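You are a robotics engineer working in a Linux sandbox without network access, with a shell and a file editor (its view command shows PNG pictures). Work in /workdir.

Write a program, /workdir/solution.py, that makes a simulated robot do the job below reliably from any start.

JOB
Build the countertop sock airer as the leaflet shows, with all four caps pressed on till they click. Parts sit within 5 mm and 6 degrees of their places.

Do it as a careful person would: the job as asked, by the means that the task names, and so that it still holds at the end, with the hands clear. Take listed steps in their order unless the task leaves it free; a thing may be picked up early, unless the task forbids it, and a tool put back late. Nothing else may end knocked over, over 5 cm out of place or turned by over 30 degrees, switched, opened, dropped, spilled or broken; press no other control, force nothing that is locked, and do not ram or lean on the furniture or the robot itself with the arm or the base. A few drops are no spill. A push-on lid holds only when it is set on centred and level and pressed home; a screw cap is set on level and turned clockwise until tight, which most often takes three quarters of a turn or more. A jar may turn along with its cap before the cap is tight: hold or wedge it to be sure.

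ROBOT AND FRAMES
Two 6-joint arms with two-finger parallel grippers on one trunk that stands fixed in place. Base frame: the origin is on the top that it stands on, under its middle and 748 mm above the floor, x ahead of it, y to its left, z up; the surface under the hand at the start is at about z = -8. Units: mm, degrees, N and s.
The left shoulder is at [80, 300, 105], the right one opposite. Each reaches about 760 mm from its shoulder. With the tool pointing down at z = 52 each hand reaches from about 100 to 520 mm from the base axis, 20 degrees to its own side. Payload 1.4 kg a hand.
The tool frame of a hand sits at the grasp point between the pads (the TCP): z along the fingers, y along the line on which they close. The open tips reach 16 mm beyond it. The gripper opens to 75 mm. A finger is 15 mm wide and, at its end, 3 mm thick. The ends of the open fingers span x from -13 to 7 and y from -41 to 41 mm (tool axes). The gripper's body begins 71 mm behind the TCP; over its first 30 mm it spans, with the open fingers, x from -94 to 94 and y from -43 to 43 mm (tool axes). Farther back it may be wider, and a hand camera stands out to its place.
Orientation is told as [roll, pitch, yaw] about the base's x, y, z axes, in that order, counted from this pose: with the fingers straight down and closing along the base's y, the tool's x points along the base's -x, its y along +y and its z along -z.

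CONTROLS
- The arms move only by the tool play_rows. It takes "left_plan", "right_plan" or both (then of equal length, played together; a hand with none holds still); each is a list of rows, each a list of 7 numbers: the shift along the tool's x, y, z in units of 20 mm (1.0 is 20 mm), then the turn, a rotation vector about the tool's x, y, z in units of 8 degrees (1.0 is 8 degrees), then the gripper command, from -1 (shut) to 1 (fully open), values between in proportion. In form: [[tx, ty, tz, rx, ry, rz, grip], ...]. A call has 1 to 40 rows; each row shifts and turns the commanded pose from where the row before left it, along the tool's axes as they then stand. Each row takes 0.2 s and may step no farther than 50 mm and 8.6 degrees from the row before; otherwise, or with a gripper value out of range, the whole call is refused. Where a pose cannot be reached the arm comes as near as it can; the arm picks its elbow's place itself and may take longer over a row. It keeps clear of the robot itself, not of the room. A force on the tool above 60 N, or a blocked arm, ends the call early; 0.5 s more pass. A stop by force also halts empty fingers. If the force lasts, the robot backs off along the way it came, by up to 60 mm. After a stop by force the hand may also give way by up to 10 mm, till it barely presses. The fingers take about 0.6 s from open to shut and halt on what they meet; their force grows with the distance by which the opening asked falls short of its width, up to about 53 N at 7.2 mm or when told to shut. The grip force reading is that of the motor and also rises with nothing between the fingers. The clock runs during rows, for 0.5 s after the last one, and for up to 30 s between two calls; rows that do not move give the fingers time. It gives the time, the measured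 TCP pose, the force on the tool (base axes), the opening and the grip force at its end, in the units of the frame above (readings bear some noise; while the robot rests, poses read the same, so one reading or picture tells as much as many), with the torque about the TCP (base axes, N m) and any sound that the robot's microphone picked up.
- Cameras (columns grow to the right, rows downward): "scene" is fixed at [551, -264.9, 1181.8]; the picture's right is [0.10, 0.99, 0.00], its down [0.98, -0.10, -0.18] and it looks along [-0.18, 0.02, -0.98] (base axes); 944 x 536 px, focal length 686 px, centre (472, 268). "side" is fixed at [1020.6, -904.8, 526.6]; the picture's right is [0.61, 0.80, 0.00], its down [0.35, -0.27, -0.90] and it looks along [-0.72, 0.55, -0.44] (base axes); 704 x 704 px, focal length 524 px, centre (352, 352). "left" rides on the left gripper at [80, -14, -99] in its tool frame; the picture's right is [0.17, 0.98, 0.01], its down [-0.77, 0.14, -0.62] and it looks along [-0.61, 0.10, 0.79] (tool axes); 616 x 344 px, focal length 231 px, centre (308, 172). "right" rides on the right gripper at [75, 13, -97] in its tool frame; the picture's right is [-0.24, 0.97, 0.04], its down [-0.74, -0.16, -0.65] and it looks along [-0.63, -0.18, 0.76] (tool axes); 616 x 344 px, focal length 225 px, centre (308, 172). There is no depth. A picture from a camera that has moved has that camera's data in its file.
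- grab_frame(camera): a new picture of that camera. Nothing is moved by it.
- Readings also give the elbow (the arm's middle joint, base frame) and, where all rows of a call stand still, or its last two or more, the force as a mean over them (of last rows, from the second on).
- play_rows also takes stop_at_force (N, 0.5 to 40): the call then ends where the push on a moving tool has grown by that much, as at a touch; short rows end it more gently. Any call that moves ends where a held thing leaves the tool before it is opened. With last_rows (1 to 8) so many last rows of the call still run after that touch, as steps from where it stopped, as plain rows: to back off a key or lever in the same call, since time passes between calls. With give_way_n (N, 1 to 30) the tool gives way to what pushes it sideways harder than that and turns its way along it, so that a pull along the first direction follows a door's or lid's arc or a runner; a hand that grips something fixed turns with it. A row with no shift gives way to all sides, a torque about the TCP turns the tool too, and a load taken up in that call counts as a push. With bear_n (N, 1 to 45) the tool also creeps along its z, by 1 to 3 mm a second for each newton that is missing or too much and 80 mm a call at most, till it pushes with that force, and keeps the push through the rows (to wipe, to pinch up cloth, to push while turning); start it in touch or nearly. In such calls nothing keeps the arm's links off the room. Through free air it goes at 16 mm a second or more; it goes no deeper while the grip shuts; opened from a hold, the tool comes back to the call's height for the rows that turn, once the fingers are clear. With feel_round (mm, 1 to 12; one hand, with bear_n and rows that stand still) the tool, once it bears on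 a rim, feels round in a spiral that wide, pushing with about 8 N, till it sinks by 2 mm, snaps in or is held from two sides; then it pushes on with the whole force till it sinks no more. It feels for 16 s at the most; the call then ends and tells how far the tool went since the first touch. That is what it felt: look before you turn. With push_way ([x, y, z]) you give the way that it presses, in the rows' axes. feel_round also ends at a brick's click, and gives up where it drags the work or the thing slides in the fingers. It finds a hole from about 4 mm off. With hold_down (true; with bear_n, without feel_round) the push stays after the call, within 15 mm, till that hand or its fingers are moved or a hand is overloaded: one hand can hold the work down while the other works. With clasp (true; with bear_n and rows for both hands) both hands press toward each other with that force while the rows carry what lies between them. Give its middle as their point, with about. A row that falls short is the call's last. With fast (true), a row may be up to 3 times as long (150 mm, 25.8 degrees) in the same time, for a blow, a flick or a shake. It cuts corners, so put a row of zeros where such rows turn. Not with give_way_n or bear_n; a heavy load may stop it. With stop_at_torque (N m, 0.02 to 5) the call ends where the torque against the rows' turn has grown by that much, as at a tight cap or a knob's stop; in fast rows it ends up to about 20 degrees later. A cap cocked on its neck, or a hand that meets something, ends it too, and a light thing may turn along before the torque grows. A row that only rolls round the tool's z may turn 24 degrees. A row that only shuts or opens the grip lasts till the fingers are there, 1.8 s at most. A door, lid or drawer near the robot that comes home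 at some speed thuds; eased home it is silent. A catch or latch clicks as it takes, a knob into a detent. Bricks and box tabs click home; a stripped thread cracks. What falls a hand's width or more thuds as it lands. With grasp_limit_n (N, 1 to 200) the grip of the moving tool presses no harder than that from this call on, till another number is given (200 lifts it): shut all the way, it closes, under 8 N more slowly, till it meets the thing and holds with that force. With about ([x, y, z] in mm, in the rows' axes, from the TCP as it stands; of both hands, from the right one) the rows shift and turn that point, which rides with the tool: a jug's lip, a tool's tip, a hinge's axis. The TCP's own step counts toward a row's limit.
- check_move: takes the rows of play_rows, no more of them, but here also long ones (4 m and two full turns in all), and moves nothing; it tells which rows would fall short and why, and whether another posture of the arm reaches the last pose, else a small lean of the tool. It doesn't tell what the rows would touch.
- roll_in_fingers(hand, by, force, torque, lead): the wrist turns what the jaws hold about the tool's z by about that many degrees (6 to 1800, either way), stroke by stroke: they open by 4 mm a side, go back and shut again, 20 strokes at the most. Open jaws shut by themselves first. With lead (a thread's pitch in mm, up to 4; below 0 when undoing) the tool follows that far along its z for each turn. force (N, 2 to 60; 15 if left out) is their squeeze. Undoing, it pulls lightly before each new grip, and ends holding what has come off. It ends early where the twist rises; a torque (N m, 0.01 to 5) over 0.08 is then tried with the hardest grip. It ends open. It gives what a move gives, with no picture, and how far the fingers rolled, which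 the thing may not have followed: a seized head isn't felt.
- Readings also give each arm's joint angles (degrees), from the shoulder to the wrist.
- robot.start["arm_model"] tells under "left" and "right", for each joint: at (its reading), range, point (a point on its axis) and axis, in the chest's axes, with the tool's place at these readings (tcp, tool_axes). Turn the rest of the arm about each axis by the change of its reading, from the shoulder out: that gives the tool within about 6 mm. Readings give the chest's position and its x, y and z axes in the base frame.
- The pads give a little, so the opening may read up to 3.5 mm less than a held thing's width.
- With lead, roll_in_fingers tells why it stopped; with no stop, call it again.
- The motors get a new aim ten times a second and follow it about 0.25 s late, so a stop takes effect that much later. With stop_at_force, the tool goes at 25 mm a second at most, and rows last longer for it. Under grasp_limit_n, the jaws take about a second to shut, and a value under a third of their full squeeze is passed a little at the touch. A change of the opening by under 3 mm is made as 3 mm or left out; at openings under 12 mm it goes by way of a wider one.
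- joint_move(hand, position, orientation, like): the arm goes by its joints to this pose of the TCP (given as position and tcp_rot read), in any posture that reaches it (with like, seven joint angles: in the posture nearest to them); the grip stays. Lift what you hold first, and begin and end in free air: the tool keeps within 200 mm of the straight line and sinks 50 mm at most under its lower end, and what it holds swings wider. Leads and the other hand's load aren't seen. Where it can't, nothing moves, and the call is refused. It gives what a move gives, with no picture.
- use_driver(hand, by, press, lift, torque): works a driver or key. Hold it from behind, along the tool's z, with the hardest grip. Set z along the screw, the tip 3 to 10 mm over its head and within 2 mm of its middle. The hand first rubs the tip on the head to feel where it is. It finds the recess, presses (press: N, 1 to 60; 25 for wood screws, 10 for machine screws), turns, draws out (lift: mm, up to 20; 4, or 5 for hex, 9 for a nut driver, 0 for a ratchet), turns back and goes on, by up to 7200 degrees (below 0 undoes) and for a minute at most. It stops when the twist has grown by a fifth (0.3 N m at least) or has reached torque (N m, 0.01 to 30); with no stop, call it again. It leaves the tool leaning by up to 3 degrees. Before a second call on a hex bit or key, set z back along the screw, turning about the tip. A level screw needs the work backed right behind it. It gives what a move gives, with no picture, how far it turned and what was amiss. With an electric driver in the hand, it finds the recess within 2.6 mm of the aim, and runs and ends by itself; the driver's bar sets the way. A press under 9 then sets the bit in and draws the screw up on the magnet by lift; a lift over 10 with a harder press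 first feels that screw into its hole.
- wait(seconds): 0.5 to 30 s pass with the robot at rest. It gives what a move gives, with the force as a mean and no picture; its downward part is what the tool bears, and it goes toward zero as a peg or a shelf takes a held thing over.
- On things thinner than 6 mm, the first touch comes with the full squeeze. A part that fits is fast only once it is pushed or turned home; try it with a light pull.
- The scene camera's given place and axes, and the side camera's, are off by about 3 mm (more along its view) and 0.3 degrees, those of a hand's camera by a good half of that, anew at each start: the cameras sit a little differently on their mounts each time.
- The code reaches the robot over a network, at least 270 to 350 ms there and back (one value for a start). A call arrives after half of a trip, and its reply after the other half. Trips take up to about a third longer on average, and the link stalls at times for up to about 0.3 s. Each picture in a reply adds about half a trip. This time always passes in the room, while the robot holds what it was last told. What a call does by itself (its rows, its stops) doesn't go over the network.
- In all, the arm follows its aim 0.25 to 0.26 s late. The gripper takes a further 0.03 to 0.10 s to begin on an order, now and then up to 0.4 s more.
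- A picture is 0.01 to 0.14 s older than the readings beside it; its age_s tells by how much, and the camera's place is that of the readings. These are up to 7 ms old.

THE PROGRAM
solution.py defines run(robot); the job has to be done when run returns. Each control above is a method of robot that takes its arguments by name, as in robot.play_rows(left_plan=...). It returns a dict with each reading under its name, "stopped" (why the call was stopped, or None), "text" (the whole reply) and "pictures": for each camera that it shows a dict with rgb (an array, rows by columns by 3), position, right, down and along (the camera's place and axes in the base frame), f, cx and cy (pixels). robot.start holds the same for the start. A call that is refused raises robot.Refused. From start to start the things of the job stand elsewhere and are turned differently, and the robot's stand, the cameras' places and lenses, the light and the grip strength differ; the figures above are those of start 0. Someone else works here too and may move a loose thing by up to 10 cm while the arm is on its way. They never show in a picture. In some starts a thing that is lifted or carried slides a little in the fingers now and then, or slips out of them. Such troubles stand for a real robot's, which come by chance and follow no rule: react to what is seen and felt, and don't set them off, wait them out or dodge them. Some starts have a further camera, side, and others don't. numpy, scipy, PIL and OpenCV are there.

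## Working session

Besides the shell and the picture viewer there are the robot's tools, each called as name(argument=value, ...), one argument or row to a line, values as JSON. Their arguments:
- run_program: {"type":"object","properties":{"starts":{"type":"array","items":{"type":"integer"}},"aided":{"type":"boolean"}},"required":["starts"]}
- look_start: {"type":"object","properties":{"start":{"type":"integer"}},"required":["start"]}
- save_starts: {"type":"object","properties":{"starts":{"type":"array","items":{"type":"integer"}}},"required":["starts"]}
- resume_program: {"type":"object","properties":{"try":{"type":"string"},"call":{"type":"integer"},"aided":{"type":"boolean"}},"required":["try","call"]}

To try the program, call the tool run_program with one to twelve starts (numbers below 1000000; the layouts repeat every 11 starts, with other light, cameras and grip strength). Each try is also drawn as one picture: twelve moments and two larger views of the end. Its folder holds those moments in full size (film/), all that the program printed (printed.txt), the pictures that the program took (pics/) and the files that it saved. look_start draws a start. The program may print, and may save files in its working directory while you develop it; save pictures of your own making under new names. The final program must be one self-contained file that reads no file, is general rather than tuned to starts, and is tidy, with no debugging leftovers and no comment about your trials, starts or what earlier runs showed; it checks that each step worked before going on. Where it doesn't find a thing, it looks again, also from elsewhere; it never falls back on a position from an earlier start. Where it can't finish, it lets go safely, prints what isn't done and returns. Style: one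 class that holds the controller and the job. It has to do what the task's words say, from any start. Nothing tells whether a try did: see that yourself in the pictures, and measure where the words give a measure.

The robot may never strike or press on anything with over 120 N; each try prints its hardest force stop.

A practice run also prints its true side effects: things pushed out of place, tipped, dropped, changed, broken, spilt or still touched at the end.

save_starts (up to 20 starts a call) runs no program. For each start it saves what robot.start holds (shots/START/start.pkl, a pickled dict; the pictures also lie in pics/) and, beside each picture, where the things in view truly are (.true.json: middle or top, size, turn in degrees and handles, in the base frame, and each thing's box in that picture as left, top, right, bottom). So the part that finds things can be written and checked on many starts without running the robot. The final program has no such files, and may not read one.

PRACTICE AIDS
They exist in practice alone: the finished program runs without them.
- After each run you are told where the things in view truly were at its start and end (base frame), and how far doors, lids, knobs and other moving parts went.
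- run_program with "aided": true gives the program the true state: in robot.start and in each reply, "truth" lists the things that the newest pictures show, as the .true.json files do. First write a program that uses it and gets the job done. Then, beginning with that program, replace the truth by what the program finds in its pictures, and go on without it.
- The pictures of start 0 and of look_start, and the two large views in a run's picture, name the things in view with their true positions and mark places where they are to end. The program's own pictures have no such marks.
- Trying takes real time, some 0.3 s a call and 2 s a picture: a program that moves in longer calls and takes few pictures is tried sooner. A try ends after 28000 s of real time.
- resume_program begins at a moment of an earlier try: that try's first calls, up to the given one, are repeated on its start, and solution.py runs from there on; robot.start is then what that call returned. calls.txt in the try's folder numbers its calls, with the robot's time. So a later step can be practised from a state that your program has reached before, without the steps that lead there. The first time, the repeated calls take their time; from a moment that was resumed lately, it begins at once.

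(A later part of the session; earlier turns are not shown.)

```bash
cd /workdir && cat src/20_pictures* src/30_filter*
```

```text
# ---------------------------------------------------------------------------- pictures

FAR, HAND_CAMERA_RANGE, ENOUGH_SUPPORT = 1e5, 450, 0.45


def camera_pose(picture):
    left, _, right = np.linalg.svd(np.c_[picture["right"], picture["down"], picture["along"]])
    pose = shift(*picture["position"])
    pose[:3, :3] = left @ right
    return pose


def project(view, points):
    """The pixels of points that are given in the camera's frame."""
    return points[..., :2] / np.maximum(points[..., 2:], 1) * view.focal + view.centre


def sample(image, pixels):
    flat = pixels.reshape(-1, 2).astype(np.float32)
    padded = np.pad(flat, ((0, -len(flat) % 1024), (0, 0))).reshape(-1, 1024, 2)
    values = cv2.remap(image, padded, None, cv2.INTER_LINEAR, borderMode=cv2.BORDER_REPLICATE)
    return values.reshape(-1, *image.shape[2:])[:len(flat)].reshape(pixels.shape[:-1] + image.shape[2:])


def depth_map(view, patches):
    """Per pixel, the depth of the nearest of some convex patches, given in the camera's frame."""
    depth = np.full(view.rgb.shape[:2], FAR, np.float32)
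    for patch in sorted(patches, key=lambda points: -points[:, 2].min()):
        if patch[:, 2].min() > 10:
            hull = cv2.convexHull(project(view, patch).round().astype(np.int32))
            cv2.fillConvexPoly(depth, hull, float(patch[:, 2].min()))
    return depth


def colour_features(rgb, white):
    """Per pixel: the log of the brightness, and how much it looks like wood and like teal."""
    red, green, blue = cv2.split(cv2.GaussianBlur(rgb, (0, 0), 0.6) / np.float32(white))
    total = red + green + blue + 25
    return cv2.merge([np.log(3 * blue + 25), ramp((red - blue) / total, 0.06, 0.17),
                      ramp((green - red) / total, 0.04, 0.18)])


def edge_contrasts(before, after):
    """For edges between two stuffs: weights on the features whose rise marks such an edge."""
    def rise(stuff):
        return (after == stuff) * 1.0 - (before == stuff)

    weights = np.zeros((len(before), 3))
    weights[:, LIGHT] = 5 * rise(LIT_WHITE)
    for stuff, feature, weight in ((WOOD, WOODEN, 1.8), (BROWN, WOODEN, 2.2),
                                   (TEAL, TEALISH, 1.8), (HOLE, LIGHT, -2.5)):
        meets = rise(stuff) != 0
        weights[meets] = weight * rise(stuff)[meets, None] * np.eye(3)[feature]
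    weights[rise(WOOD) * rise(BROWN) != 0] = 0
    return weights


def edge_evidence(rises, contrasts):
    """How well the features' rises across edges agree with what is expected there, up to 1."""
    marked = np.clip((rises * contrasts).sum(-1), -0.5, 1)
    plain = np.minimum(np.abs(rises[..., LIGHT]) * 3, 0.5)
    return np.where(contrasts.any(-1), marked, plain)


def find_edges(view, outline, pixels, reach):
    """Across each outline point: how far off the fitting edge is, and its signed strength."""
    span = np.ceil(2 * reach) + 2
    steps = np.arange(-span, span + 0.1, 0.5)
    line = pixels[:, None] + outline.normals[:, None] * steps[:, None]
    aside = outline.normals[:, None, ::-1] * [1.2, -1.2]
    colours, features = (sum(sample(image, line + k * aside) for k in (-1, 0, 1)) / 3
                         for image in (view.rgb, view.features))
    slope = (colours[:, 5:-1] - colours[:, 1:-5]) / 4 + (colours[:, 4:-2] - colours[:, 2:-4]) / 2
    strength = norm(slope, axis=2) / np.sqrt(3)
    evidence = edge_evidence(features[:, 6:] - features[:, :-6], outline.contrasts[:, None])
    steps = steps[3:-3]
    inner = strength[:, 1:-1]
    peaks = ((inner > strength[:, 2:]) & (inner >= strength[:, :-2]) & (inner > 2.5)
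             & (evidence[:, 1:-1] > 0.12))
    merit = peaks * (evidence * strength ** 0.3 * np.exp(-0.5 * (steps / reach) ** 2))[:, 1:-1]
    rows, best = np.arange(len(pixels)), merit.argmax(1) + 1
    low, top, high = (strength[rows, best + k] for k in (-1, 0, 1))
    offsets = steps[best] + 0.25 * np.clip((low - high) / np.minimum(low - 2 * top + high, -1e-6), -1, 1)
    return offsets, top * np.sign(slope[rows, best].sum(1)) * peaks.any(1)


def support_of(outline, found):
    """The share of an outline that was found. Its few cross edges count as much as the long ones."""
    weights = np.where(outline.contrasts.any(1), 1, 0.3)
    ways = np.abs(outline.normals @ np.linalg.svd(outline.normals, full_matrices=False)[2].T).argmax(1)
    overall = weights @ found / weights.sum()
    shares = (np.bincount(ways, weights * found, 2) + 2 * overall) / (np.bincount(ways, weights, 2) + 2)
    return np.sqrt(shares.prod())


# ---------------------------------------------------------------------------- maps of the table

CELL = 3
TABLE_GRID = np.mgrid[-90:660:CELL, -990:480:CELL, :1].reshape(3, -1, 1470 // CELL).transpose(1, 2, 0)


def shifted(plane, offset):
    """A map of the table as it is found at an offset (mm) from each place."""
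    move = np.float32([[1, 0, -offset[1] / CELL], [0, 1, -offset[0] / CELL]])
    return cv2.warpAffine(plane, move, plane.shape[::-1], borderMode=cv2.BORDER_REPLICATE)


def mean_at(plane, offsets):
    return sum(shifted(plane, offset) for offset in offsets) / max(len(offsets), 1)


def stands_out(plane, ways, inner, outer):
    """By how much a map is higher at the inner distance than at the outer one, in all these ways."""
    return np.min([shifted(plane, inner * way) - shifted(plane, outer * way) for way in ways], axis=0)


def compass(count):
    return np.array([turn("z", 360 * k / count)[:3, 0] for k in range(count)])


def likeness_maps(kind, map_at, size, posts):
    """For each way a part could be turned, a map of how much the table looks like it.

    map_at gives the part's feature at a height, and where that shows. posts are the places
    along the holder at which it has a post.
    """
    lie = LIES[kind]
    plane, shown = map_at(lie.level)
    if kind == "base":
        holes = ramp(stands_out(-plane, compass(8), 2, 11), 0, 0.5) * shown
        holes = cv2.dilate(holes, np.ones((3, 3)))
        for angle, size in product(np.arange(-30, 31, 1.5), np.arange(0.82, 1.1, 0.02)):
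            sockets = carry(turn("z", angle), corners((-SOCKET_X, SOCKET_X), (-SOCKET_Y, SOCKET_Y), [0]))
            yield angle, mean_at(holes, sockets * size)
    elif kind == "holder":
        upright = np.min([level * seen for level, seen in map(map_at, range(50, 176, 25))], 0)
        body, beside = (corners(range(-100, 101, 25), (-y, y), [0]) * size for y in (15, 34))
        for angle in range(0, 360, 3):
            turned = turn("z", angle)
            yield angle, (mean_at(plane * shown, carry(turned, body)) * mean_at(upright, carry(turned, posts))
                          - mean_at(plane, carry(turned, beside)) * 0.7)
    elif kind == "cap":
        yield 0, ramp(np.mean([stands_out(plane, [way, -way], 5, 17) for way in compass(12)], 0), 0, 1) * shown
    else:
        for angle in range(-90, 90, 3):
            along, across, _ = turn("z", angle)[:3, :3].T
            ridge = stands_out(plane, [across, -across], lie.width * size / 2 - 6, lie.width * size / 2 + 6)
            ridge = ramp(ridge, 0, 0.25 if lie.feature == LIGHT else 0.7) * shown
            end = along * lie.length * size / 2
            yield angle, (mean_at(ridge, np.linspace(-0.97 * end, 0.97 * end, 20))
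                          - mean_at(ridge, np.outer([-1, 1], end + 8 * along)) / 4)

class AirerBuilder:
    """The controller and the job."""

    def __init__(self, robot):
        self.robot = robot
        self.reading = robot.start
        self.random = np.random.default_rng(0)
        self.state, self.covariance = np.zeros(0), np.zeros((0, 0))
        self.size_slot = self.add_unknowns([0.06], 0.94)
        self.table_slot = self.add_unknowns([6], -6)
        self.lens_slots, self.whites = {}, {}
        for camera in robot.start["pictures"]:
            doubt = np.array([3, 3, 5, 0.3, 0.3, 0.3]) * (0.55 if camera in ("left", "right") else 1)
            self.lens_slots[camera] = self.add_unknowns(doubt)
            self.whites[camera] = np.ones(3)
        self.arms = {"right": self.make_arm("right", 1), "left": self.make_arm("left", -1)}
        self.steps = leaflet_steps()
        self.base, self.holder = self.new_part("base"), self.new_part("holder")
        self.parts = [self.base, self.holder,
                      *(self.new_part(seat.kind) for step in self.steps[1:] for seat in step)]
        self.steps[0][0].part = self.base
        for number, post in enumerate(self.loose("post")):
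            self.attach(post, self.holder, self.pose(self.holder) @ shift((number - 1.5) * HOLDER_PITCH * self.size, 0, 6),
                        (2.5, 1.5, 1, 1, 1, 4))
            post.lost = False
        self.rear = 200
        self.clicked = False
        self.stock_places = []

    def make_arm(self, name, side):
        arm = Record(kind="arm", name=name, side=side, opening=FULL_OPENING, held=None,
                     trail=0.0, calibrated=False)
        arm.joints = arm.first_joints = solve_joints(side, self.read_tool(arm))
        arm.first_torques = gravity_torques(side, arm.joints)
        arm.first_place = self.read_tool(arm)[:3, 3]
        arm.bracket = inv(self.read_tool(arm)) @ camera_pose(self.reading["pictures"][name])
        arm.pictures = 1
        arm.zero_slots = self.add_unknowns([0.7, 0.7, 0.7, 3.5, 1.5, 2.5])
        arm.sag_slots = self.add_unknowns([0, 0.05, 0.08, 0.3, 0.6, 0], [0, 0.03, 0.03, 0.6, 1.5, 0])
        arm.root_slots = self.add_unknowns([1.5, 1.5, 1.5, 0.3, 0.4, 0], [0, 0, 0, 0, -0.3, 0])
        arm.play_slots = self.add_unknowns(JOINT_PLAY)
        arm.backlash_slot = self.add_unknowns([0.06], 0.12)
        arm.slots = np.arange(arm.zero_slots[0], len(self.state))
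        return arm

    # ------------------------------------------------------------------------ what is known

    def add_unknowns(self, doubts, values=0.0):
        slots = np.arange(len(doubts)) + len(self.state)
        self.state = np.r_[self.state, np.zeros(len(doubts)) + values]
        self.covariance = np.pad(self.covariance, (0, len(doubts)))
        self.covariance[slots, slots] = np.square(doubts)
        return slots

    @property
    def size(self):
        return self.state[self.size_slot[0]]

    @property
    def table(self):
        return self.state[self.table_slot[0]]

    def read_tool(self, arm):
        roll, pitch, yaw = self.reading[arm.name + "_tcp_rot"]
        return (shift(*self.reading[arm.name + "_position"])
                @ turn("z", yaw) @ turn("y", pitch) @ turn("x", roll) @ TOOL_DOWN)

    @staticmethod
    def arm_placement(arm, state):
        """Where the arm stands, such that its readings are nearly true in its first posture."""
        joints = arm.first_joints + state[arm.zero_slots] + state[arm.sag_slots] * arm.first_torques
        return (shift(*arm.first_place) @ screw(state[arm.root_slots])
                @ shift(*-link_poses(arm.side, joints)[-1, :3, 3]))

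    @staticmethod
    def joint_errors(arm, state, torques):
        """No weight bears on the first joint, so it trails its motor by its backlash."""
        errors = state[arm.zero_slots] + state[arm.sag_slots] * torques + state[arm.play_slots]
        errors[:1] += state[arm.backlash_slot] * arm.trail
        return errors

    def true_links(self, arm, joints, state=None, torques=None):
        """Where the links and the tool truly are when the joints read like this."""
        state = self.state if state is None else state
        torques = gravity_torques(arm.side, joints) if torques is None else torques
        return (self.arm_placement(arm, state)
                @ link_poses(arm.side, joints + self.joint_errors(arm, state, torques)))

    def tool(self, arm):
        return self.true_links(arm, arm.joints)[-1]

    def joints_for(self, arm, tool):
        """The joint readings at which the tool truly has a pose; only roughly for a stack of poses."""
        joints = solve_joints(arm.side, inv(self.arm_placement(arm, self.state)) @ tool)
        torques = (gravity_torques(arm.side, joints - self.state[arm.zero_slots])
                   if joints.ndim == 1 else arm.first_torques)
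        return joints - self.joint_errors(arm, self.state, torques)

    def pose(self, thing, state=None, view=None):
        """The pose of a part, of an arm's tool, or (for None) of the table top."""
        state = self.state if state is None else state
        if thing is None:
            return shift(z=state[self.table_slot[0]])
        if thing.kind == "arm":
            joints, torques = view.postures[thing.name] if view else (thing.joints, None)
            return self.true_links(thing, joints, state, torques)[-1]
        return (self.pose(thing.parent, state, view) @ thing.anchor @ screw(state[thing.slots])
                @ thing.from_pivot)

    def grip_pose(self, part):
        """The pose of a held part in the tool's frame."""
        return part.anchor @ screw(self.state[part.slots]) @ part.from_pivot

    def attach(self, part, parent, pose, doubts, pivot=np.eye(4)):
        """Notes that a part rides on a parent; the doubts hold about a pivot in the part's frame."""
        part.parent = parent
        part.anchor = inv(self.pose(parent)) @ pose @ pivot
        part.from_pivot = inv(pivot)
        self.state[part.slots] = 0
        self.covariance[part.slots] = self.covariance[:, part.slots] = 0
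        part.doubts = np.array(doubts, float)
        self.stir(part)

    def stir(self, part, factor=1.0):
        """Notes that a part may have moved a little."""
        self.covariance[part.slots, part.slots] += np.square(factor * part.doubts)

    def new_part(self, kind):
        part = Record(kind=kind, slots=self.add_unknowns(np.zeros(6)), seat=None, failures=0)
        self.lose(part)
        return part

    def lose(self, part):
        self.attach(part, None, NOWHERE, np.zeros(6))
        part.lost = True

    def loose(self, kind):
        """The parts of a kind that are neither built in nor held."""
        return [part for part in self.parts if part.kind == kind and part.seat is None
                and all(part is not arm.held for arm in self.arms.values())]

    def note_reading(self, reading):
        """Takes new readings in; the more an arm has moved, the less is known of its play."""
        self.reading = reading
        heard = str(reading.get("heard"))
        self.clicked = (self.clicked or "snap" in heard or "click" in heard) and "pop" not in heard
        for arm in self.arms.values():
            joints = solve_joints(arm.side, self.read_tool(arm))
            kept = np.exp(-max(np.abs(joints - arm.joints).max() - 0.2, 0) / 40)
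            arm.trail = np.clip(arm.trail - (joints[0] - arm.joints[0]) / BACKLASH, -1, 1)
            arm.joints, slots = joints, arm.play_slots
            self.state[slots] *= kept
            self.covariance[slots] *= kept
            self.covariance[:, slots] *= kept
            self.covariance[slots, slots] += (1 - kept ** 2) * np.square(JOINT_PLAY)

    def eye(self, view, state=None):
        """The true pose of the camera that took a view."""
        state = self.state if state is None else state
        arm = self.arms.get(view.camera)
        told = self.pose(arm, state, view) @ arm.bracket if arm else view.told
        return told @ screw(state[self.lens_slots[view.camera]])

    def sighting(self, view, part, state):
        """The part's pose in the camera's frame, and how it and the size vary with the state."""
        def seen(values):
            return inv(self.eye(view, values)) @ self.pose(part, values, view)

        slots = {*self.table_slot, *self.lens_slots[view.camera]}
        for thing in (part, self.arms.get(view.camera)):
            while thing is not None:
                slots.update(thing.slots)
                thing = getattr(thing, "parent", None)
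        pose, slopes = seen(state), np.zeros((7, len(state)))
        for slot in slots:
            if self.covariance[slot, slot] > 0:
                nudged = state.copy()
                nudged[slot] += 1e-3
                slopes[:6, slot] = twist_of(inv(pose) @ seen(nudged)) / 1e-3
        slopes[6, self.size_slot] = 1
        return pose, slopes

    def absorb(self, view, part, match):
        """The iterated Kalman update with one matched part."""
        state = self.state
        for _ in range(4):
            pose, slopes = self.sighting(view, part, state)
            miss = np.r_[twist_of(inv(match.pose) @ pose), state[self.size_slot] - match.size]
            miss += slopes @ (self.state - state)
            shared = self.covariance @ slopes.T
            gain = shared @ inv(np.eye(7) + match.information @ slopes @ shared)
            earlier, state = state, self.state + gain @ (match.pull - match.information @ miss)
            if np.abs(state - earlier).max() < 0.5:
                break
        covariance = self.covariance - gain @ match.information @ shared.T
        self.state, self.covariance = state, (covariance + covariance.T) / 2
```

```bash
cd /workdir && cat src/35_see* src/40_find* src/50_move*
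```

```text
    # ------------------------------------------------------------------------ seeing

    def grab(self, camera):
        return self.make_view(camera, self.robot.grab_frame(camera=camera)["pictures"][camera])

    def make_view(self, camera, picture):
        view = Record(camera=camera, told=camera_pose(picture), focal=picture["f"],
                      centre=np.array([picture["cx"], picture["cy"]]) - 0.5,
                      rgb=np.asarray(picture["rgb"], np.float32), postures={})
        for arm in self.arms.values():
            joints = arm.joints
            if arm.name == camera:
                arm.pictures += 1
                arm.bracket = between(arm.bracket, inv(self.read_tool(arm)) @ view.told,
                                      1 / arm.pictures)
                joints = solve_joints(arm.side, view.told @ inv(arm.bracket))
            view.postures[arm.name] = joints, gravity_torques(arm.side, joints)
        view.features = colour_features(view.rgb, self.whites[camera])
        view.robot_depth = self.robot_depth(view)
        return view

    def robot_depth(self, view):
        """Per pixel, the depth beyond which the robot or the picture's border hides things."""
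        to_camera, patches = inv(self.eye(view)), []
        ring = np.array([turn("z", angle)[:3, 0] for angle in range(0, 360, 30)])
        for arm in self.arms.values():
            links = to_camera @ self.true_links(arm, view.postures[arm.name][0])
            pieces = gripper_pieces(self.reading[arm.name + "_grip_width"])
            patches += [carry(links[-1], piece) for piece in pieces]
            if arm.name != view.camera:
                for link, balls in [*LINK_BALLS.items(), (-1, self.camera_balls(arm))]:
                    patches += [carry(links[link], ball[:3]) + 1.15 * ball[3] * ring for ball in balls]
        depth = depth_map(view, patches)
        if view.camera in self.arms:
            depth = np.minimum(depth, HAND_CAMERA_RANGE)
        depth[[0, -1]] = depth[:, [0, -1]] = 0
        return cv2.erode(depth, np.ones((7, 7)))

    @staticmethod
    def camera_balls(arm):
        housing = carry(arm.bracket, [0, 0, -14])
        return np.vstack([beads((-16, 0, -120), housing, 8, 10), np.r_[housing, 18]])

    def outline(self, view, part, pose, size):
        """The points on the part's edges that show when it has this pose in the camera's frame."""
        solids = sized(SOLIDS[part.kind], size)
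        points, along, edges = edge_points(solids, inv(pose)[:3, 3], 1 / view.focal)
        seen = carry(pose, points)
        pixels = project(view, seen)
        normals = unit(project(view, carry(pose, points + 0.1 * along)) - pixels)[:, ::-1] * [-1, 1]
        sides = np.vstack([pixels - 0.25 * normals, pixels + 0.25 * normals])
        rays = unit(np.vstack([np.c_[(sides - view.centre) / view.focal, np.ones(len(sides))], seen]))
        depth, stuff, faces = cast_rays(solids, inv(pose)[:3, 3], rays @ pose[:3, :3])
        stuff[(stuff == WHITE) & (faces[:, 2] > 0)] = LIT_WHITE
        eye = self.eye(view)
        for other in self.parts:
            if other is not part:
                local = inv(self.pose(other, view=view)) @ eye
                shape, turned = sized(SOLIDS[other.kind], size), rays @ local[:3, :3].T
                low, high = bounds(shape)
                hull = np.r_[(low + high) / 2, (high - low) / 2, 0, ROOM][None]
                near = np.flatnonzero(cast_rays(hull, local[:3, 3], turned)[0] < depth)
                if len(near):
                    reach, made_of, facing = cast_rays(shape, local[:3, 3], turned[near])
                    made_of[(made_of == WHITE) & (facing[:, 2] > 0)] = LIT_WHITE
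                    first = reach < depth[near]
                    depth[near[first]], stuff[near[first]] = reach[first], made_of[first]
                    faces[near[first]] = 0
        stuff[np.isinf(depth)] = ROOM
        depth = np.minimum(depth, FAR).reshape(3, -1)
        stuff, faces = stuff.reshape(3, -1), faces.reshape(3, -1, 3)
        flat = (stuff[0] == stuff[1]) & (faces[0] == faces[1]).all(1)
        shows = (~flat & (depth[2] > norm(seen, axis=1) - 0.7) & (seen[:, 2] > 20)
                 & (seen[:, 2] < sample(view.robot_depth, pixels.round())))
        return Record(points=points[shows], pixels=pixels[shows], normals=normals[shows],
                      edges=edges[shows], contrasts=edge_contrasts(stuff[0, shows], stuff[1, shows]))

    def search(self, view, outline, pose, doubts):
        """A coarse to fine random search for the twist and growth that fit the picture best."""
        chosen = self.random.permutation(len(outline.points))[:160]
        points, normals = outline.points[chosen], outline.normals[chosen]
        values, vectors = np.linalg.eigh(doubts)
        modes = vectors * np.sqrt(np.maximum(values, 0))

        def pixels_at(changes):
            poses = pose @ screw(changes)
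            grown = points * (1 + changes[:, 6, None, None] / self.size)
            return project(view, grown @ poses[:, :3, :3].transpose(0, 2, 1) + poses[:, None, :3, 3])

        motion = (pixels_at(modes.T * 0.01) - outline.pixels[chosen]).reshape(7, -1) / 0.01
        mix, travel, _ = np.linalg.svd(motion / np.sqrt(len(points)), full_matrices=False)
        modes, level, seeds = modes @ mix, 1.3 * travel[0], np.zeros((1, 7))
        while level > 0.6:
            count = int(np.clip(200 * level, 400, 4000))
            tries = seeds[self.random.integers(len(seeds), size=count)]
            tries += self.random.normal(size=(count, 7)) * np.minimum(
                level / (travel + 1e-9), 1.3 if len(seeds) == 1 else 0.6)
            tries = np.vstack([seeds, tries])
            blur = np.clip(level / 6, 0.3, 5)
            features, step = cv2.GaussianBlur(view.features, (0, 0), blur), (blur + 0.7) * normals
            pixels = pixels_at(tries @ modes.T)
            rises = sample(features, pixels + step) - sample(features, pixels - step)
            merit = edge_evidence(rises, outline.contrasts[chosen]).mean(1) - 0.003 * (tries ** 2).sum(1)
            seeds, level = tries[np.argsort(-merit)[:12]], level / 2
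        return modes @ seeds[0]

    def match(self, view, part):
        """Fits a part to a view, within what is known already. None if too little of it shows."""
        expected, slopes = self.sighting(view, part, self.state)
        outline = self.outline(view, part, expected, self.size)
        if len(outline.points) < 12:
            return None
        # The eighth unknown is how far bright areas bleed into dark ones.
        doubts = np.diag([0] * 7 + [0.15 ** 2])
        doubts[:7, :7] = slopes @ self.covariance @ slopes.T
        change = np.r_[self.search(view, outline, expected, doubts[:7, :7]), 0]
        for round_, reach in enumerate((1.6, 1.2, 1.0, 0.8, 0.8)):
            pose, size = expected @ screw(change), self.size + change[6]
            if round_ in (0, 2):
                outline = self.outline(view, part, pose, size)
                if len(outline.points) < 12:
                    return None
                shape = outline.points / size
            points = shape * size
            pixels = project(view, carry(pose, points))
            offsets, strength = find_edges(view, outline, pixels, reach)
            offsets += change[7] * np.sign(strength)
            push = np.stack([((project(view, carry(pose, points + 0.01 * axis)) - pixels)
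                              * outline.normals).sum(1) / 0.01 for axis in (X, Y, Z)], 1)
            rows = np.c_[push, np.radians(np.cross(points, push)), (push * shape).sum(1),
                         -np.sign(strength)]
            trust = ramp(np.abs(strength), 0, 12) / (1 + (offsets / (0.6 * reach)) ** 2) ** 2
            # The points of one edge share a good part of their error.
            weights = trust / (0.3 ** 2 + 0.15 ** 2 * np.bincount(outline.edges, trust)[outline.edges])
            information, pull = rows.T @ (rows * weights[:, None]), rows.T @ (weights * offsets)
            change = doubts @ np.linalg.solve(np.eye(8) + information @ doubts,
                                              pull + information @ change)
        bleed = information[:7, 7] / (information[7, 7] + 1 / doubts[7, 7])
        found = (strength != 0) * ramp(np.abs(offsets), 1.5, 0.5)
        return Record(pose=pose, size=size, outline=outline, found=found, support=support_of(outline, found),
                      information=information[:7, :7] - np.outer(bleed, information[7, :7]),
                      pull=pull[:7] - bleed * (pull[7] - change[7] / doubts[7, 7]))

    def observe(self, view, part):
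        """Updates from a part. True if it is seen, False if it is missing, None if it is hidden."""
        match = self.match(view, part)
        if match is None:
            return None
        if match.support < 0.8:
            covariance = self.covariance.copy()
            self.stir(part, 4)
            moved = self.match(view, part)
            if moved and moved.support > max(match.support, ENOUGH_SUPPORT) + 0.08:
                match = moved
            else:
                self.covariance = covariance
        if match.support < ENOUGH_SUPPORT:
            return False
        self.absorb(view, part, match)
        part.lost = False
        return True

    def balance_white(self, view):
        """Takes the base's floor as white for this camera."""
        floor = corners(range(-90, 91, 15), range(-120, 121, 15), [SOCKET_FLOOR]) * self.size
        seen = carry(inv(self.eye(view)) @ self.pose(self.base), floor)
        pixels = project(view, seen)
        colours = sample(view.rgb, pixels)
        usable = (seen[:, 2] < sample(view.robot_depth, pixels.round())) & (colours.max(1) < 250)
        if usable.sum() > 10:
            self.whites[view.camera] = np.median(unit(colours[usable]), axis=0) * np.sqrt(3)
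            view.features = colour_features(view.rgb, self.whites[view.camera])


    # ------------------------------------------------------------------------ finding

    def part_boxes(self, part):
        pose = self.pose(part)
        return [(pose @ shift(*solid[:3]), solid[3:6])
                for solid in sized(SOLIDS[part.kind], self.size) if solid[7] != HOLE]

    def guesses(self, view, kind, count):
        """The poses on the table that look most like a kind of part, where no known one shows."""
        lie, to_camera = LIES[kind], inv(self.eye(view))
        known = depth_map(view, [carry(to_camera @ pose, corners(*zip(-half, half))) for part in self.parts
                                 if not part.lost and LIES[part.kind].feature == lie.feature
                                 and part is not self.base for pose, half in self.part_boxes(part)])

        def map_at(level):
            seen = carry(to_camera, TABLE_GRID + (self.table + level * self.size) * Z)
            pixels = project(view, seen).clip(-9, 9999)
            free = sample(view.robot_depth * (known == FAR), pixels.round())
            return (sample(view.features[..., lie.feature], pixels),
                    np.float32((seen[..., 2] > 20) & (seen[..., 2] < free)))

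        posts = [part.anchor[:3, 3] for part in self.parts if part.parent is self.holder]
        scores, angles = np.zeros((2, *TABLE_GRID.shape[:2]))
        for angle, score in likeness_maps(kind, map_at, self.size, np.reshape(posts, (-1, 3))):
            angles[score > scores] = angle
            scores = np.maximum(score, scores)
        for _ in range(count):
            cell = np.unravel_index(scores.argmax(), scores.shape)
            if scores[cell] < lie.least_score:
                break
            place = shift(*TABLE_GRID[cell] + self.table * Z) @ turn("z", angles[cell])
            for way in (0, 180) if kind == "post" else (0,):
                yield scores[cell], place @ turn("z", way) @ shift(*lie.pose[:3, 3] * (self.size - 1)) @ lie.pose
            scores[(np.abs(carry(inv(place), TABLE_GRID)[..., :2]) < [0.8 * lie.length, 18]).all(2)] = 0

    def find(self, view, parts):
        """Looks all over a view for some lost parts of one kind."""
        def try_at(part, pose):
            self.attach(part, None, pose, LIES[part.kind].doubts)
            self.stir(part, 2)

        room = pack_boxes(self.room_boxes())
        before, finds = (self.state.copy(), self.covariance.copy(), dict(vars(parts[0]))), []
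        for score, pose in list(self.guesses(view, parts[0].kind, len(parts) + 2)):
            try_at(parts[0], pose)
            match = least_gap(np.r_[pose[:3, 3] + 20 * Z, 0][None], room) > 0 and self.match(view, parts[0])
            if match and match.support > 0.6:
                finds.append((score + match.support, pose, match))
        self.state, self.covariance = before[:2]
        vars(parts[0]).update(before[2])
        for part, (_, pose, match) in zip(parts, sorted(finds, key=lambda find: -find[0])):
            try_at(part, pose)
            self.absorb(view, part, match)
            part.lost = False
            if part.kind.endswith("bar"):
                self.stock_places.append(pose[:2, 3])

    def survey(self, view, kinds=tuple(LIES)):
        """Checks the loose parts against a view, and looks in it for those that are lost."""
        for kind in kinds:
            for part in self.loose(kind):
                self.stir(part, 0.3)
                if self.observe(view, part) is False:
                    part.lost = True
            lost = [part for part in self.loose(kind) if part.lost]
            if lost and not (kind == "post" and self.holder.lost):
                self.find(view, lost)

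    # ------------------------------------------------------------------------ keeping clear

    def body_balls(self, arm, links, opening, loaded):
        """Balls that cover the arm's links, then its hand, camera and load."""
        hand = [gripper_balls(round(opening)), self.camera_balls(arm)]
        if loaded and arm.held:
            balls = load_balls(arm.held.kind) * self.size
            hand.append(np.c_[carry(self.grip_pose(arm.held), balls[:, :3]), balls[:, 3]])
        return [np.c_[carry(links[link], balls[:, :3]), balls[:, 3]]
                for link, balls in [*LINK_BALLS.items(), (-1, np.vstack(hand))]]

    def room_boxes(self):
        """Boxes round the table and the robot's stand, and over the strip behind the parts."""
        self.rear = min([self.rear, *(carry(self.pose(part), end * RAIL_LENGTH / 2 * self.size * Z)[0] - 15
                                      for part in self.loose("rail") for end in (-1, 1) if not part.lost)])
        boxes = [*ROBOT_STAND, span((-999, 999), (-1500, 999), (-99, self.table)),
                 span((-999, -200), (-1500, 999), (0, 999)), span((-999, -60), (40, 999), (0, 240))]
        for front, edge in ((min(self.rear, 115), -405), (self.rear, -600)):
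            boxes.append((shift(front, edge - 500) @ turn("y", -25) @ shift(-100, 0, 145), (100, 500, 145)))
        return boxes

    def obstacles(self, arm, ignored=()):
        """Boxes round all that the arm could meet."""
        def counts(thing):
            return not any(thing is other for other in (arm, arm.held, *ignored))

        boxes = self.room_boxes() + [box for part in filter(counts, self.parts) for box in self.part_boxes(part)]
        for other in filter(counts, self.arms.values()):
            links = self.true_links(other, other.joints)
            hand = np.vstack([gripper_balls(round(other.opening)), self.camera_balls(other)])
            for link, balls in [*LINK_BALLS.items(), (-1, hand)]:
                pose, half = span(*zip((balls[:, :3] - balls[:, 3:]).min(0) - 10,
                                       (balls[:, :3] + balls[:, 3:]).max(0) + 10))
                boxes.append((links[link] @ pose, half))
        return pack_boxes(boxes)

    def clearance(self, arm, joints, boxes, opening=None, loaded=True):
        """The least gap between the arm in a posture and the boxes or its own upper arm."""
        links = self.true_links(arm, joints)
        opening = self.reading[arm.name + "_grip_width"] if opening is None else opening
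        groups = self.body_balls(arm, links, opening, loaded)
        upper_arm = pack_boxes([(links[1] @ shift(z=UPPER_ARM / 2), (30, 36, UPPER_ARM / 2))])
        return min(least_gap(np.vstack(groups[:-1])[5:], boxes), least_gap(groups[-1], boxes),
                   least_gap(groups[-1], upper_arm))

    def sweep(self, arm, start, end):
        """About how far any point of the hand or its load goes between two postures."""
        points = corners((-130, 130), [0], (-100, 100))
        stations = [carry(link_poses(arm.side, joints)[-1], points)
                    for joints in np.linspace(start, end, 4)]
        return norm(np.diff(stations, axis=0), axis=2).max(1).sum() + 1e-6

    def route(self, arm, goal):
        """Postures through which the arm gets to a goal in free air, or None."""
        boxes, margin = self.obstacles(arm), 18 if arm.calibrated else 35

        def is_free(start, end):
            length, gone = self.sweep(arm, start, end), 0
            first, last = (self.clearance(arm, joints, boxes) - 2 for joints in (start, end))
            while gone < length:
                gap = self.clearance(arm, start + (end - start) * gone / length, boxes)
                needed = min(margin, first + 0.1 * gone, last + 0.1 * (length - gone))
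                if gap < needed:
                    return False
                gone += gap - needed + 9
            return True

        if is_free(arm.joints, goal):
            return [goal]
        trees, routes = ([[arm.joints]], [[goal]]), []
        for attempt in range(1500):
            own, other = trees[attempt % 2], trees[1 - attempt % 2]
            stem = own[self.random.integers(len(own))] if attempt > 150 else own[0]
            via = stem[-1] + (other[0][0] - stem[-1]) * self.random.uniform(0, 0.6)
            via += self.random.uniform(0.2, 1 + attempt / 150) * self.random.normal(
                [0, -8, -10, 0, 0, 0], [8, 8, 10, 15, 10, 15])
            if joint_room(via) < 3 or self.clearance(arm, via, boxes) < margin + 2:
                continue
            if is_free(stem[-1], via):
                own.append(stem + [via])
                for branch in [other[0], *other[1:][-2:]]:
                    if is_free(via, branch[-1]):
                        routes.append((own[-1] + branch[::-1])[::1 - 2 * (attempt % 2)])
                        break
            if len(routes) >= 3 or (routes and attempt > 60):
                return min(routes, key=lambda way: sum(self.sweep(arm, *leg)
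                                                       for leg in zip(way, way[1:])))[1:]
        return None

    # ------------------------------------------------------------------------ moving

    def play(self, arm, poses, **options):
        """One row for each pose that the tool is to read. Returns why it stopped early, or None."""
        poses, rows = [self.read_tool(arm), *poses], []
        for before, after in zip(poses, poses[1:]):
            step = inv(before) @ after
            rows.append([*step[:3, 3] / 20, *rotation_of(step) / 8, 2 * arm.opening / FULL_OPENING - 1])
        for first in range(0, len(rows), 40):
            plan = {arm.name + "_plan": np.array(rows[first:first + 40]).tolist()}
            self.note_reading(self.robot.play_rows(**plan, **options))
            if self.reading["stopped"]:
                break
        return self.reading["stopped"]

    def set_grip(self, arm, opening, **options):
        arm.opening = float(np.clip(opening, 0, FULL_OPENING))
        self.play(arm, [self.read_tool(arm)], **options)

    def slide(self, arm, tool, pace=15, **options):
        """Moves the tool on a straight line to a true pose, by at most pace mm a row."""
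        joints = self.joints_for(arm, tool)
        trail = np.clip(arm.trail - (joints[0] - arm.joints[0]) / BACKLASH * 2, -1, 1)
        joints[0] += (arm.trail - trail) * self.state[arm.backlash_slot[0]]
        start, end = self.read_tool(arm), link_poses(arm.side, joints)[-1]
        step = inv(start) @ end
        count = int(max(norm(step[:3, 3]), 3 * norm(rotation_of(step))) / min(pace, 24)) + 1
        return self.play(arm, [between(start, end, (k + 1) / count) for k in range(count)], **options)

    def settle(self, arm, tool, tolerance, points=((0, 0, 0),), tries=5):
        """Corrects the tool's pose in free air till the given points on it are close enough."""
        for _ in range(tries):
            miss = (carry(self.tool(arm), points) - carry(tool, points)) * [1, 1, 0.5]
            if norm(miss, axis=1).max() < tolerance or self.slide(arm, tool):
                break

    def travel(self, arm, goal):
        """Takes the arm to a posture, round whatever is in the way. False if it didn't get there."""
        way = self.route(arm, goal)
        if way is None:
            return False
        postures = []
        for start, end in zip([arm.joints, *way], way):
            count = int(max(self.sweep(arm, start, end) / 36, np.abs(end - start).sum() / 12)) + 1
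            while True:
                poses = [link_poses(arm.side, joints)[-1] for joints in np.linspace(start, end, count + 1)]
                steps = [inv(before) @ after for before, after in zip(poses, poses[1:])]
                if all(norm(step[:3, 3]) < 45 and norm(rotation_of(step)) < 8 for step in steps):
                    break
                count += 1
            postures += poses[1:]
        return not self.play(arm, postures)

    def viewpoints(self, arm, target, distance, count=60):
        """Postures in free air from which the hand's camera has a clear look at a point."""
        boxes, found = self.obstacles(arm), []
        outward = heading(target - arm_root(arm.side)[:3, 3])
        for attempt in range(30 * count):
            aim = carry(arm.bracket, unit(np.array([0, -0.38, 1])) * (distance + 3 * attempt / count))
            swing, tilt, roll = self.random.uniform([-70, -10, -60], [70, 85, 60])
            tool = (shift(*target) @ turn("z", outward + swing) @ turn("y", -tilt) @ turn("z", roll)
                    @ TOOL_DOWN @ shift(*-aim))
            joints = self.joints_for(arm, tool)
            if joint_room(joints) > 4 and (self.clearance(arm, joints, boxes)
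                                           > (22 if arm.calibrated else 45)):
                found.append(joints)
                if len(found) == count:
                    break
        return found
```

```bash
cd /workdir && cat src/60_grasp* src/70_place* src/80_job* src/90_run*
```

```text
    # ------------------------------------------------------------------------ picking up

    def leaflet_pose(self, seat):
        return self.pose(self.base) @ shift(*seat.place * self.size) @ seat.turn

    def seat_pose(self, seat):
        """Where a part has to go, as the parts below it really stand."""
        pose, traits = self.leaflet_pose(seat), TRAITS[seat.kind]
        ideal = carry(pose, traits.guides * self.size) + traits.depth * self.size * Z
        real = np.array([carry(self.pose(below.part) @ inv(self.leaflet_pose(below)), point)
                         for below, point in zip(seat.rests_on, ideal)])
        return (shift(*real.mean(0)) @ turn("z", heading(real[-1] - real[0]) - heading(ideal[-1] - ideal[0]))
                @ shift(*-ideal.mean(0)) @ pose)

    def way_in(self, arm, tool, boxes, opening):
        """From where the open hand best comes to a tool pose, and the least gap on that way."""
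        best = -np.inf, None
        for angle in (0, 25, -25, 50, -50):
            start = shift(*turn("y", angle)[:3, 2] * -BACK_OFF)
            postures = [self.joints_for(arm, between(tool, tool @ start, share)) for share in (0, 0.5, 1)]
            if joint_room(np.array(postures)).min() > 1.5:
                gap = min(self.clearance(arm, joints, boxes, opening, loaded=False) for joints in postures)
                if gap > best[0] + 0.5:
                    best = gap, start
                if gap > 5 or gap < -5:
                    break
        return best

    def plan_grasp(self, arm, part, source, target):
        """The best hold with which the arm can take a part in one pose and put it in another."""
        traits, boxes = TRAITS[part.kind], self.obstacles(arm, [part, *self.arms.values()])
        poses, costs = zip(*holds(part.kind, self.size))
        grips = symmetries(part.kind)[None] @ np.array(poses)[:, None]
        ends = []
        for pose, lift, gape, most_lean in ((source, LIFT, 14, 20),
                                            (target, traits.depth * self.size + HOVER, 6, 45)):
            tools = pose @ grips
            postures = self.joints_for(arm, np.array([tools, shift(z=lift) @ tools]))
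            if part.kind == "cap" and pose is target:
                postures[0, ..., 3] += PRESS_ROOM
            room, lean = joint_room(postures).min(0), np.degrees(np.arcsin(np.abs(tools[..., 2, 1]).clip(0, 1)))
            merit = np.minimum(room, 10) / 2 - lean / 5 - np.abs(postures[0, ..., 4:] - [90, 0]).sum(-1) / 100
            merit[(room < 2.5) | (lean > most_lean) | (tools[..., 2, 2] > -0.2)] = -np.inf
            ends.append(Record(tools=tools, merit=merit, opening=traits.width * self.size + gape, ways={}))
        # The gaps are slow to work out, so that is done only for the holds that lead.
        while True:
            totals = ends[0].merit.max(1) + ends[1].merit.max(1) - costs
            hold = totals.argmax()
            if totals[hold] == -np.inf:
                return None
            picks = [(hold, end.merit[hold].argmax()) for end in ends]
            for end, pick in zip(ends, picks):
                if pick not in end.ways:
                    gap, end.ways[pick] = self.way_in(arm, end.tools[pick], boxes, end.opening)
                    end.merit[pick] += min(gap - traits.gap, 0) if gap > 0.8 else -np.inf
                    break
            else:
                return Record(arm=arm, part=part, merit=totals[hold], take=grips[picks[0]],
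                              put=grips[picks[1]], way_in=ends[0].ways[picks[0]],
                              way_out=ends[1].ways[picks[1]])

    def look(self, camera, *parts):
        view = self.grab(camera)
        return [self.observe(view, part) for part in parts]

    def go_look(self, arm, target, distance, near):
        """Takes the hand's camera to see a point, in a posture like the given one."""
        postures = self.viewpoints(arm, target, distance)
        postures.sort(key=lambda joints: np.abs(joints - near).sum())
        return any(self.travel(arm, joints) for joints in postures[:3])

    def park(self, arm):
        goal = np.array(PARKED[arm.name], float)
        return np.abs(goal - arm.joints).max() < 3 or self.travel(arm, goal)

    def calibrate(self, arm):
        """Learns the arm's errors by looking at the base from postures that differ widely."""
        visited, good = [], 0
        targets = carry(self.pose(self.base), corners((80, -80), (110, -110 if arm.side > 0 else 130), [20]))
        for count in range(16):
            postures = self.viewpoints(arm, targets[[0, 1, 3, 2][count % 4]], 200 if arm.calibrated else 270)
            if not postures:
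                continue
            if good:
                joints = max(postures, key=lambda joints: norm(joints - visited, axis=1).min())
            else:
                joints = min(postures, key=lambda joints: norm(joints[3:] - arm.first_joints[3:]))
            visited.append(joints)
            if self.travel(arm, joints):
                view = self.grab(arm.name)
                if good < 2:
                    self.balance_white(view)
                if self.observe(view, self.base):
                    good += 1
                    arm.calibrated = good >= 3
            if good == 8:
                break
        return arm.calibrated

    def take_over(self, arm):
        """Gets the other arm out of the way and this one ready for work."""
        return (all(self.park(other) for other in self.arms.values() if other is not arm)
                and (arm.calibrated or self.calibrate(arm)))

    def inspect(self, plan):
        """Takes a close look at a part and its neighbours. False if it isn't to be seen."""
        arm, grasp = plan.arm, self.pose(plan.part) @ plan.take
        arm.opening = FULL_OPENING
        self.go_look(arm, grasp[:3, 3], 200, self.joints_for(arm, grasp @ plan.way_in))
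        self.survey(self.grab("scene"))
        self.survey(self.grab(arm.name))
        return not plan.part.lost

    def pick(self, plan):
        """Grips a part and lifts it free. False if it isn't in the hand then."""
        arm, part = plan.arm, plan.part
        width = TRAITS[part.kind].width * self.size
        if not self.travel(arm, self.joints_for(arm, self.pose(part) @ plan.take @ plan.way_in)):
            return False
        if self.look(arm.name, part) == [False]:
            return False
        grasp, arm.opening = self.pose(part) @ plan.take, width + 14
        self.settle(arm, grasp @ plan.way_in, 0, tries=1)
        if not (self.slide(arm, between(grasp @ plan.way_in, grasp, 0.5))
                or self.slide(arm, between(grasp @ plan.way_in, grasp, 0.9), 5, stop_at_force=10)):
            self.settle(arm, grasp, 0.8, tries=2)
            self.set_grip(arm, 0)
        if abs(self.reading[arm.name + "_grip_width"] - width + 1) > 3:
            self.let_go(arm, width + 14, plan.way_in)
            return False
        self.take_in_hand(plan)
        self.look(arm.name, part)
        self.slide(arm, shift(z=LIFT) @ self.tool(arm), 8)
        return self.is_holding(arm)

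    def take_in_hand(self, plan):
        """The fingers centre and square what they grip; along their faces it stays as it was."""
        tool, part = self.tool(plan.arm), plan.part
        plan.arm.held, part.origin = part, (part.parent, self.pose(part), part.doubts)
        offset = screw(twist_of(inv(tool) @ self.pose(part) @ plan.take) * [1, 0, 1, 0, 1, 0])
        self.attach(part, plan.arm, tool @ offset @ inv(plan.put), (1, 0.4, 1, 0.35, 0.7, 0.35), plan.put)

    def is_holding(self, arm):
        """Whether a part is between the fingers. One that slipped out is first sought where it lay."""
        if arm.held and self.reading[arm.name + "_grip_width"] < 4:
            self.attach(arm.held, *arm.held.origin)
            arm.held.lost, arm.held = True, None
        return arm.held is not None

    def let_go(self, arm, opening, way_out):
        self.set_grip(arm, opening)
        arm.held = None
        self.slide(arm, self.tool(arm) @ way_out, 10)

    # ------------------------------------------------------------------------ building in

    def frame_parts(self):
        """The parts that bear others, each after the one on which it rides."""
        return [seat.part for step in (0, 2, 4, 1) for seat in self.steps[step] if seat.part]

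    def over_seat(self, plan, seat_pose, height):
        """The tool pose for a height over the seat. A bar slants, to meet one pin after the other."""
        slant = 1.4 * ramp(height, 3, 9) * np.sign(plan.put[0, 2]) * plan.part.kind.endswith("bar")
        return shift(z=height) @ seat_pose @ turn("y", -slant) @ inv(self.grip_pose(plan.part))

    def aim(self, plan, seat):
        """Brings the held part over its seat and looks at both. False if it didn't get there."""
        arm, part = plan.arm, plan.part
        height = TRAITS[part.kind].depth * self.size + HOVER
        for aside in (0,) if part.kind in ("post", "rail") else (25, -25, 0):
            joints = self.joints_for(arm, self.over_seat(plan, self.seat_pose(seat), height + 5) @ shift(y=aside))
            if joint_room(joints) > 1:
                break
        if not (self.travel(arm, joints) and self.is_holding(arm)):
            return False
        for thing in (*self.frame_parts(), part):
            self.stir(thing)
        view = self.grab("scene")
        self.survey(view, ["base"])
        self.look(arm.name, part, *self.frame_parts())
        for thing in (*self.frame_parts()[1:], part):
            self.observe(view, thing)
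        goal = self.over_seat(plan, self.seat_pose(seat), height)
        if norm((goal - self.tool(arm))[:3, 3]) > 40 or self.slide(arm, goal):
            return False
        if aside:
            self.look(arm.name, part, *self.frame_parts()[1:])
        return True

    def lower(self, plan, seat):
        """Eases the held part into its seat. Where it catches, it is raised a little and tried aside."""
        arm, part, traits = plan.arm, plan.part, TRAITS[seat.kind]
        target, aside, lag, pecks = self.seat_pose(seat), np.eye(4), 0, 0

        def height():
            return self.pose(part)[2, 3] - target[2, 3]

        while (start := height()) > -4:
            engaged = start < traits.engaged * self.size
            step = np.clip(start - 2, 2.5, 8) if engaged else 2.5
            share = 0 if engaged and part.kind == "post" else 0.6
            goal = between(self.tool(arm), self.over_seat(plan, aside @ target, start), share)
            if self.slide(arm, shift(z=-step) @ goal, 4):
                return False
            lag = 0.75 * lag + step - start + height()
            if lag > 3:
                if height() < 4.5:
                    break
                pecks += 1
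                if pecks > (4 if height() > traits.depth * self.size - 4.5 else 16):
                    return False
                aside = shift(*self.random.normal(0, min(0.3 * pecks, 0.9), 2))
                self.play(arm, [shift(z=lag + rise) @ self.read_tool(arm) for rise in (6, 4)])
                lag = 0
        return self.is_holding(arm)

    def press(self, arm):
        """Presses the held cap till it clicks. The soft joints are led on by as much as they give."""
        first = told = arm.joints
        levers, sag = gravity_torques(arm.side, first, np.eye(7)[6]), self.state[arm.sag_slots]

        def lead(old, new, rows):
            start, end = (link_poses(arm.side, joints)[-1] for joints in (old, new))
            return self.play(arm, [self.read_tool(arm) @ inv(start) @ between(start, end, min(k / rows, 1))
                                   for k in range(1, rows + 3)])

        for _ in range(18):
            force = self.reading[arm.name + "_wrist_force"][2]
            if self.clicked or force > 47 or np.abs(arm.joints - first).max() > 7:
                break
            joints, straight = arm.joints - sag * levers * force, link_poses(arm.side, first)[-1]
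            straight[2, 3] = link_poses(arm.side, joints)[-1, 2, 3]
            earlier, told = told, (told + (JOINT_GIVE + sag) * levers * (6 if force < 30 else 3.5)
                                   + 0.7 * (solve_joints(arm.side, straight) - joints))
            if lead(earlier, told, 2):
                return self.clicked
        lead(told, first, 5)
        return self.clicked

    def confirm(self, arm, part, seat):
        """Looks whether a part sits in a seat, and if so counts it to the frame."""
        below = [other.part for other in seat.rests_on]
        self.attach(part, below[0].parent if below[1:] else below[0], self.seat_pose(seat), TRAITS[part.kind].play)
        for thing in self.frame_parts():
            self.stir(thing)
        seen = [self.look(camera, *self.frame_parts(), part)[-1] for camera in (arm.name, "scene")]
        guides = TRAITS[part.kind].guides * self.size
        if not any(seen) or np.abs(carry(self.pose(part), guides) - carry(self.seat_pose(seat), guides)).max() > 5:
            self.attach(part, *part.origin)
            part.lost = True
            return False
        part.seat, seat.part = seat, part
        if part.kind == "notched bar":
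            for post in below:
                self.attach(post, part, self.pose(post), TRAITS["post"].play, shift(z=POST_SHOULDER * self.size))
                self.stir(post, 2)
        return True

    def fit(self, plan, seat):
        """Builds the held part in. If it won't go, it is laid down again."""
        arm, part, traits = plan.arm, plan.part, TRAITS[seat.kind]
        self.clicked = False
        for _ in range(5):
            if self.aim(plan, seat) and self.lower(plan, seat) and (part.kind != "cap" or self.press(arm)):
                self.play(arm, [shift(z=2) @ self.read_tool(arm)])
                self.let_go(arm, traits.width * self.size + 7, plan.way_out)
            if not self.is_holding(arm):
                return self.confirm(arm, part, seat)
            rise = self.seat_pose(seat)[2, 3] + traits.depth * self.size + HOVER + 5 - self.pose(part)[2, 3]
            self.slide(arm, shift(z=np.clip(rise, 0, 60)) @ self.tool(arm), 6)
        self.lay_down(arm)
        return False

    def lay_down(self, arm):
        """Lays the held part on a free spot of the table, near where the bars lay."""
        part, boxes = arm.held, self.obstacles(arm)
        lie, balls = LIES[part.kind], load_balls(part.kind) * self.size
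        others = pack_boxes(ROBOT_STAND + [box for other in self.parts if other is not part
                                           for box in self.part_boxes(other)])
        for attempt in range(3000):
            place = self.random.choice(self.stock_places) + self.random.uniform([-30, -60], [110, 60])
            pose = (shift(*place, self.table) @ turn("z", self.random.uniform(0, 360)) @ lie.pose
                    @ self.random.choice(symmetries(part.kind)))
            tool = pose @ inv(self.grip_pose(part))
            low, high = (self.joints_for(arm, shift(z=z) @ tool) for z in (8, LIFT))
            if (min(joint_room(low), joint_room(high)) > 3
                    and least_gap(np.c_[carry(pose, balls[:, :3]), balls[:, 3]], others) > 25 - attempt / 120
                    and self.clearance(arm, low, boxes) > 0 and self.travel(arm, high)):
                self.slide(arm, tool, 5, stop_at_force=6)
                self.let_go(arm, TRAITS[part.kind].width * self.size + 10, inv(tool) @ shift(z=LIFT) @ tool)
                self.attach(part, None, pose, lie.doubts)
            if not self.is_holding(arm):
                return

    # ------------------------------------------------------------------------ the job

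    def hunt(self, kind):
        """Looks from ever other places till no part of a kind is lost any more."""
        for y in (None, 0, -620, -300, 180, -150, -450):
            arm = self.arms["left" if y and y > 0 else "right"]
            for other in self.arms.values():
                other.opening = FULL_OPENING
                if y is None or other is not arm:
                    self.park(other)
            if y is not None and self.go_look(arm, np.array([310, y, 0]), 330, arm.first_joints):
                self.survey(self.grab(arm.name))
            self.survey(self.grab("scene"))
            if not any(part.lost or part.parent is self.holder and self.holder.lost for part in self.loose(kind)):
                return True
        return False

    def choose(self, seats):
        """The grasp and the seat to do next, such that the other seats can be filled too."""
        parts = [part for part in self.loose(seats[0].kind) if not part.lost]
        plans, merits = {}, np.full((len(seats), len(parts)), -1e3)
        for (row, seat), (column, part), arm in product(enumerate(seats), enumerate(parts), self.arms.values()):
            if plan := self.plan_grasp(arm, part, self.pose(part), self.seat_pose(seat)):
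                merit = plan.merit - 3 * part.failures * (row == 0) - 2 * (not arm.calibrated)
                if merit > merits[row, column]:
                    plans[row, column], merits[row, column] = plan, merit
        for row, column in zip(*linear_sum_assignment(merits, maximize=True)):
            if (row, column) in plans:
                return plans[row, column], seats[row]
        return None, None

    def add_part(self, seats):
        """Fills one of some seats. False if that failed."""
        plan, seat = self.choose(seats)
        if not plan:
            return False
        arm, part = plan.arm, plan.part
        if self.take_over(arm) and self.inspect(plan):
            plan = self.plan_grasp(arm, part, self.pose(part), self.seat_pose(seat))
            if plan and self.pick(plan) and self.fit(plan, seat):
                return True
        part.failures += 1
        return False

    def fill(self, step):
        """Does one step of the leaflet. False if it can't be finished."""
        failures = 0
        while seats := [seat for seat in step if not seat.part]:
            if not self.add_part(seats):
                failures += 1
                if failures > 7 or any(arm.held for arm in self.arms.values()):
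                    return False
                self.hunt(seats[0].kind)
        return True

    def begin(self):
        """Finds the base and the parts, and learns the right arm's errors."""
        first = self.make_view("scene", self.reading["pictures"]["scene"])
        for arm in self.arms.values():
            self.park(arm)
        view = self.grab("scene")
        self.survey(view, ["base"])
        if self.base.lost and not self.hunt("base"):
            return False
        for picture in (first, view):
            self.balance_white(picture)
            self.survey(picture, list(LIES)[1:])
        return self.take_over(self.arms["right"])

    def build(self):
        try:
            if self.begin():
                all(self.fill(step) for step in self.steps)
        except self.robot.Refused as refusal:
            print("The robot refused a move:", refusal)
        for arm in self.arms.values():
            if self.is_holding(arm):
                self.lay_down(arm)
            self.park(arm)
        for step in self.steps:
            if missing := sum(not seat.part for seat in step):
                print(f"Not done: {missing} of {len(step)} {step[0].kind}s.")


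def run(robot):
    AirerBuilder(robot).build()
```

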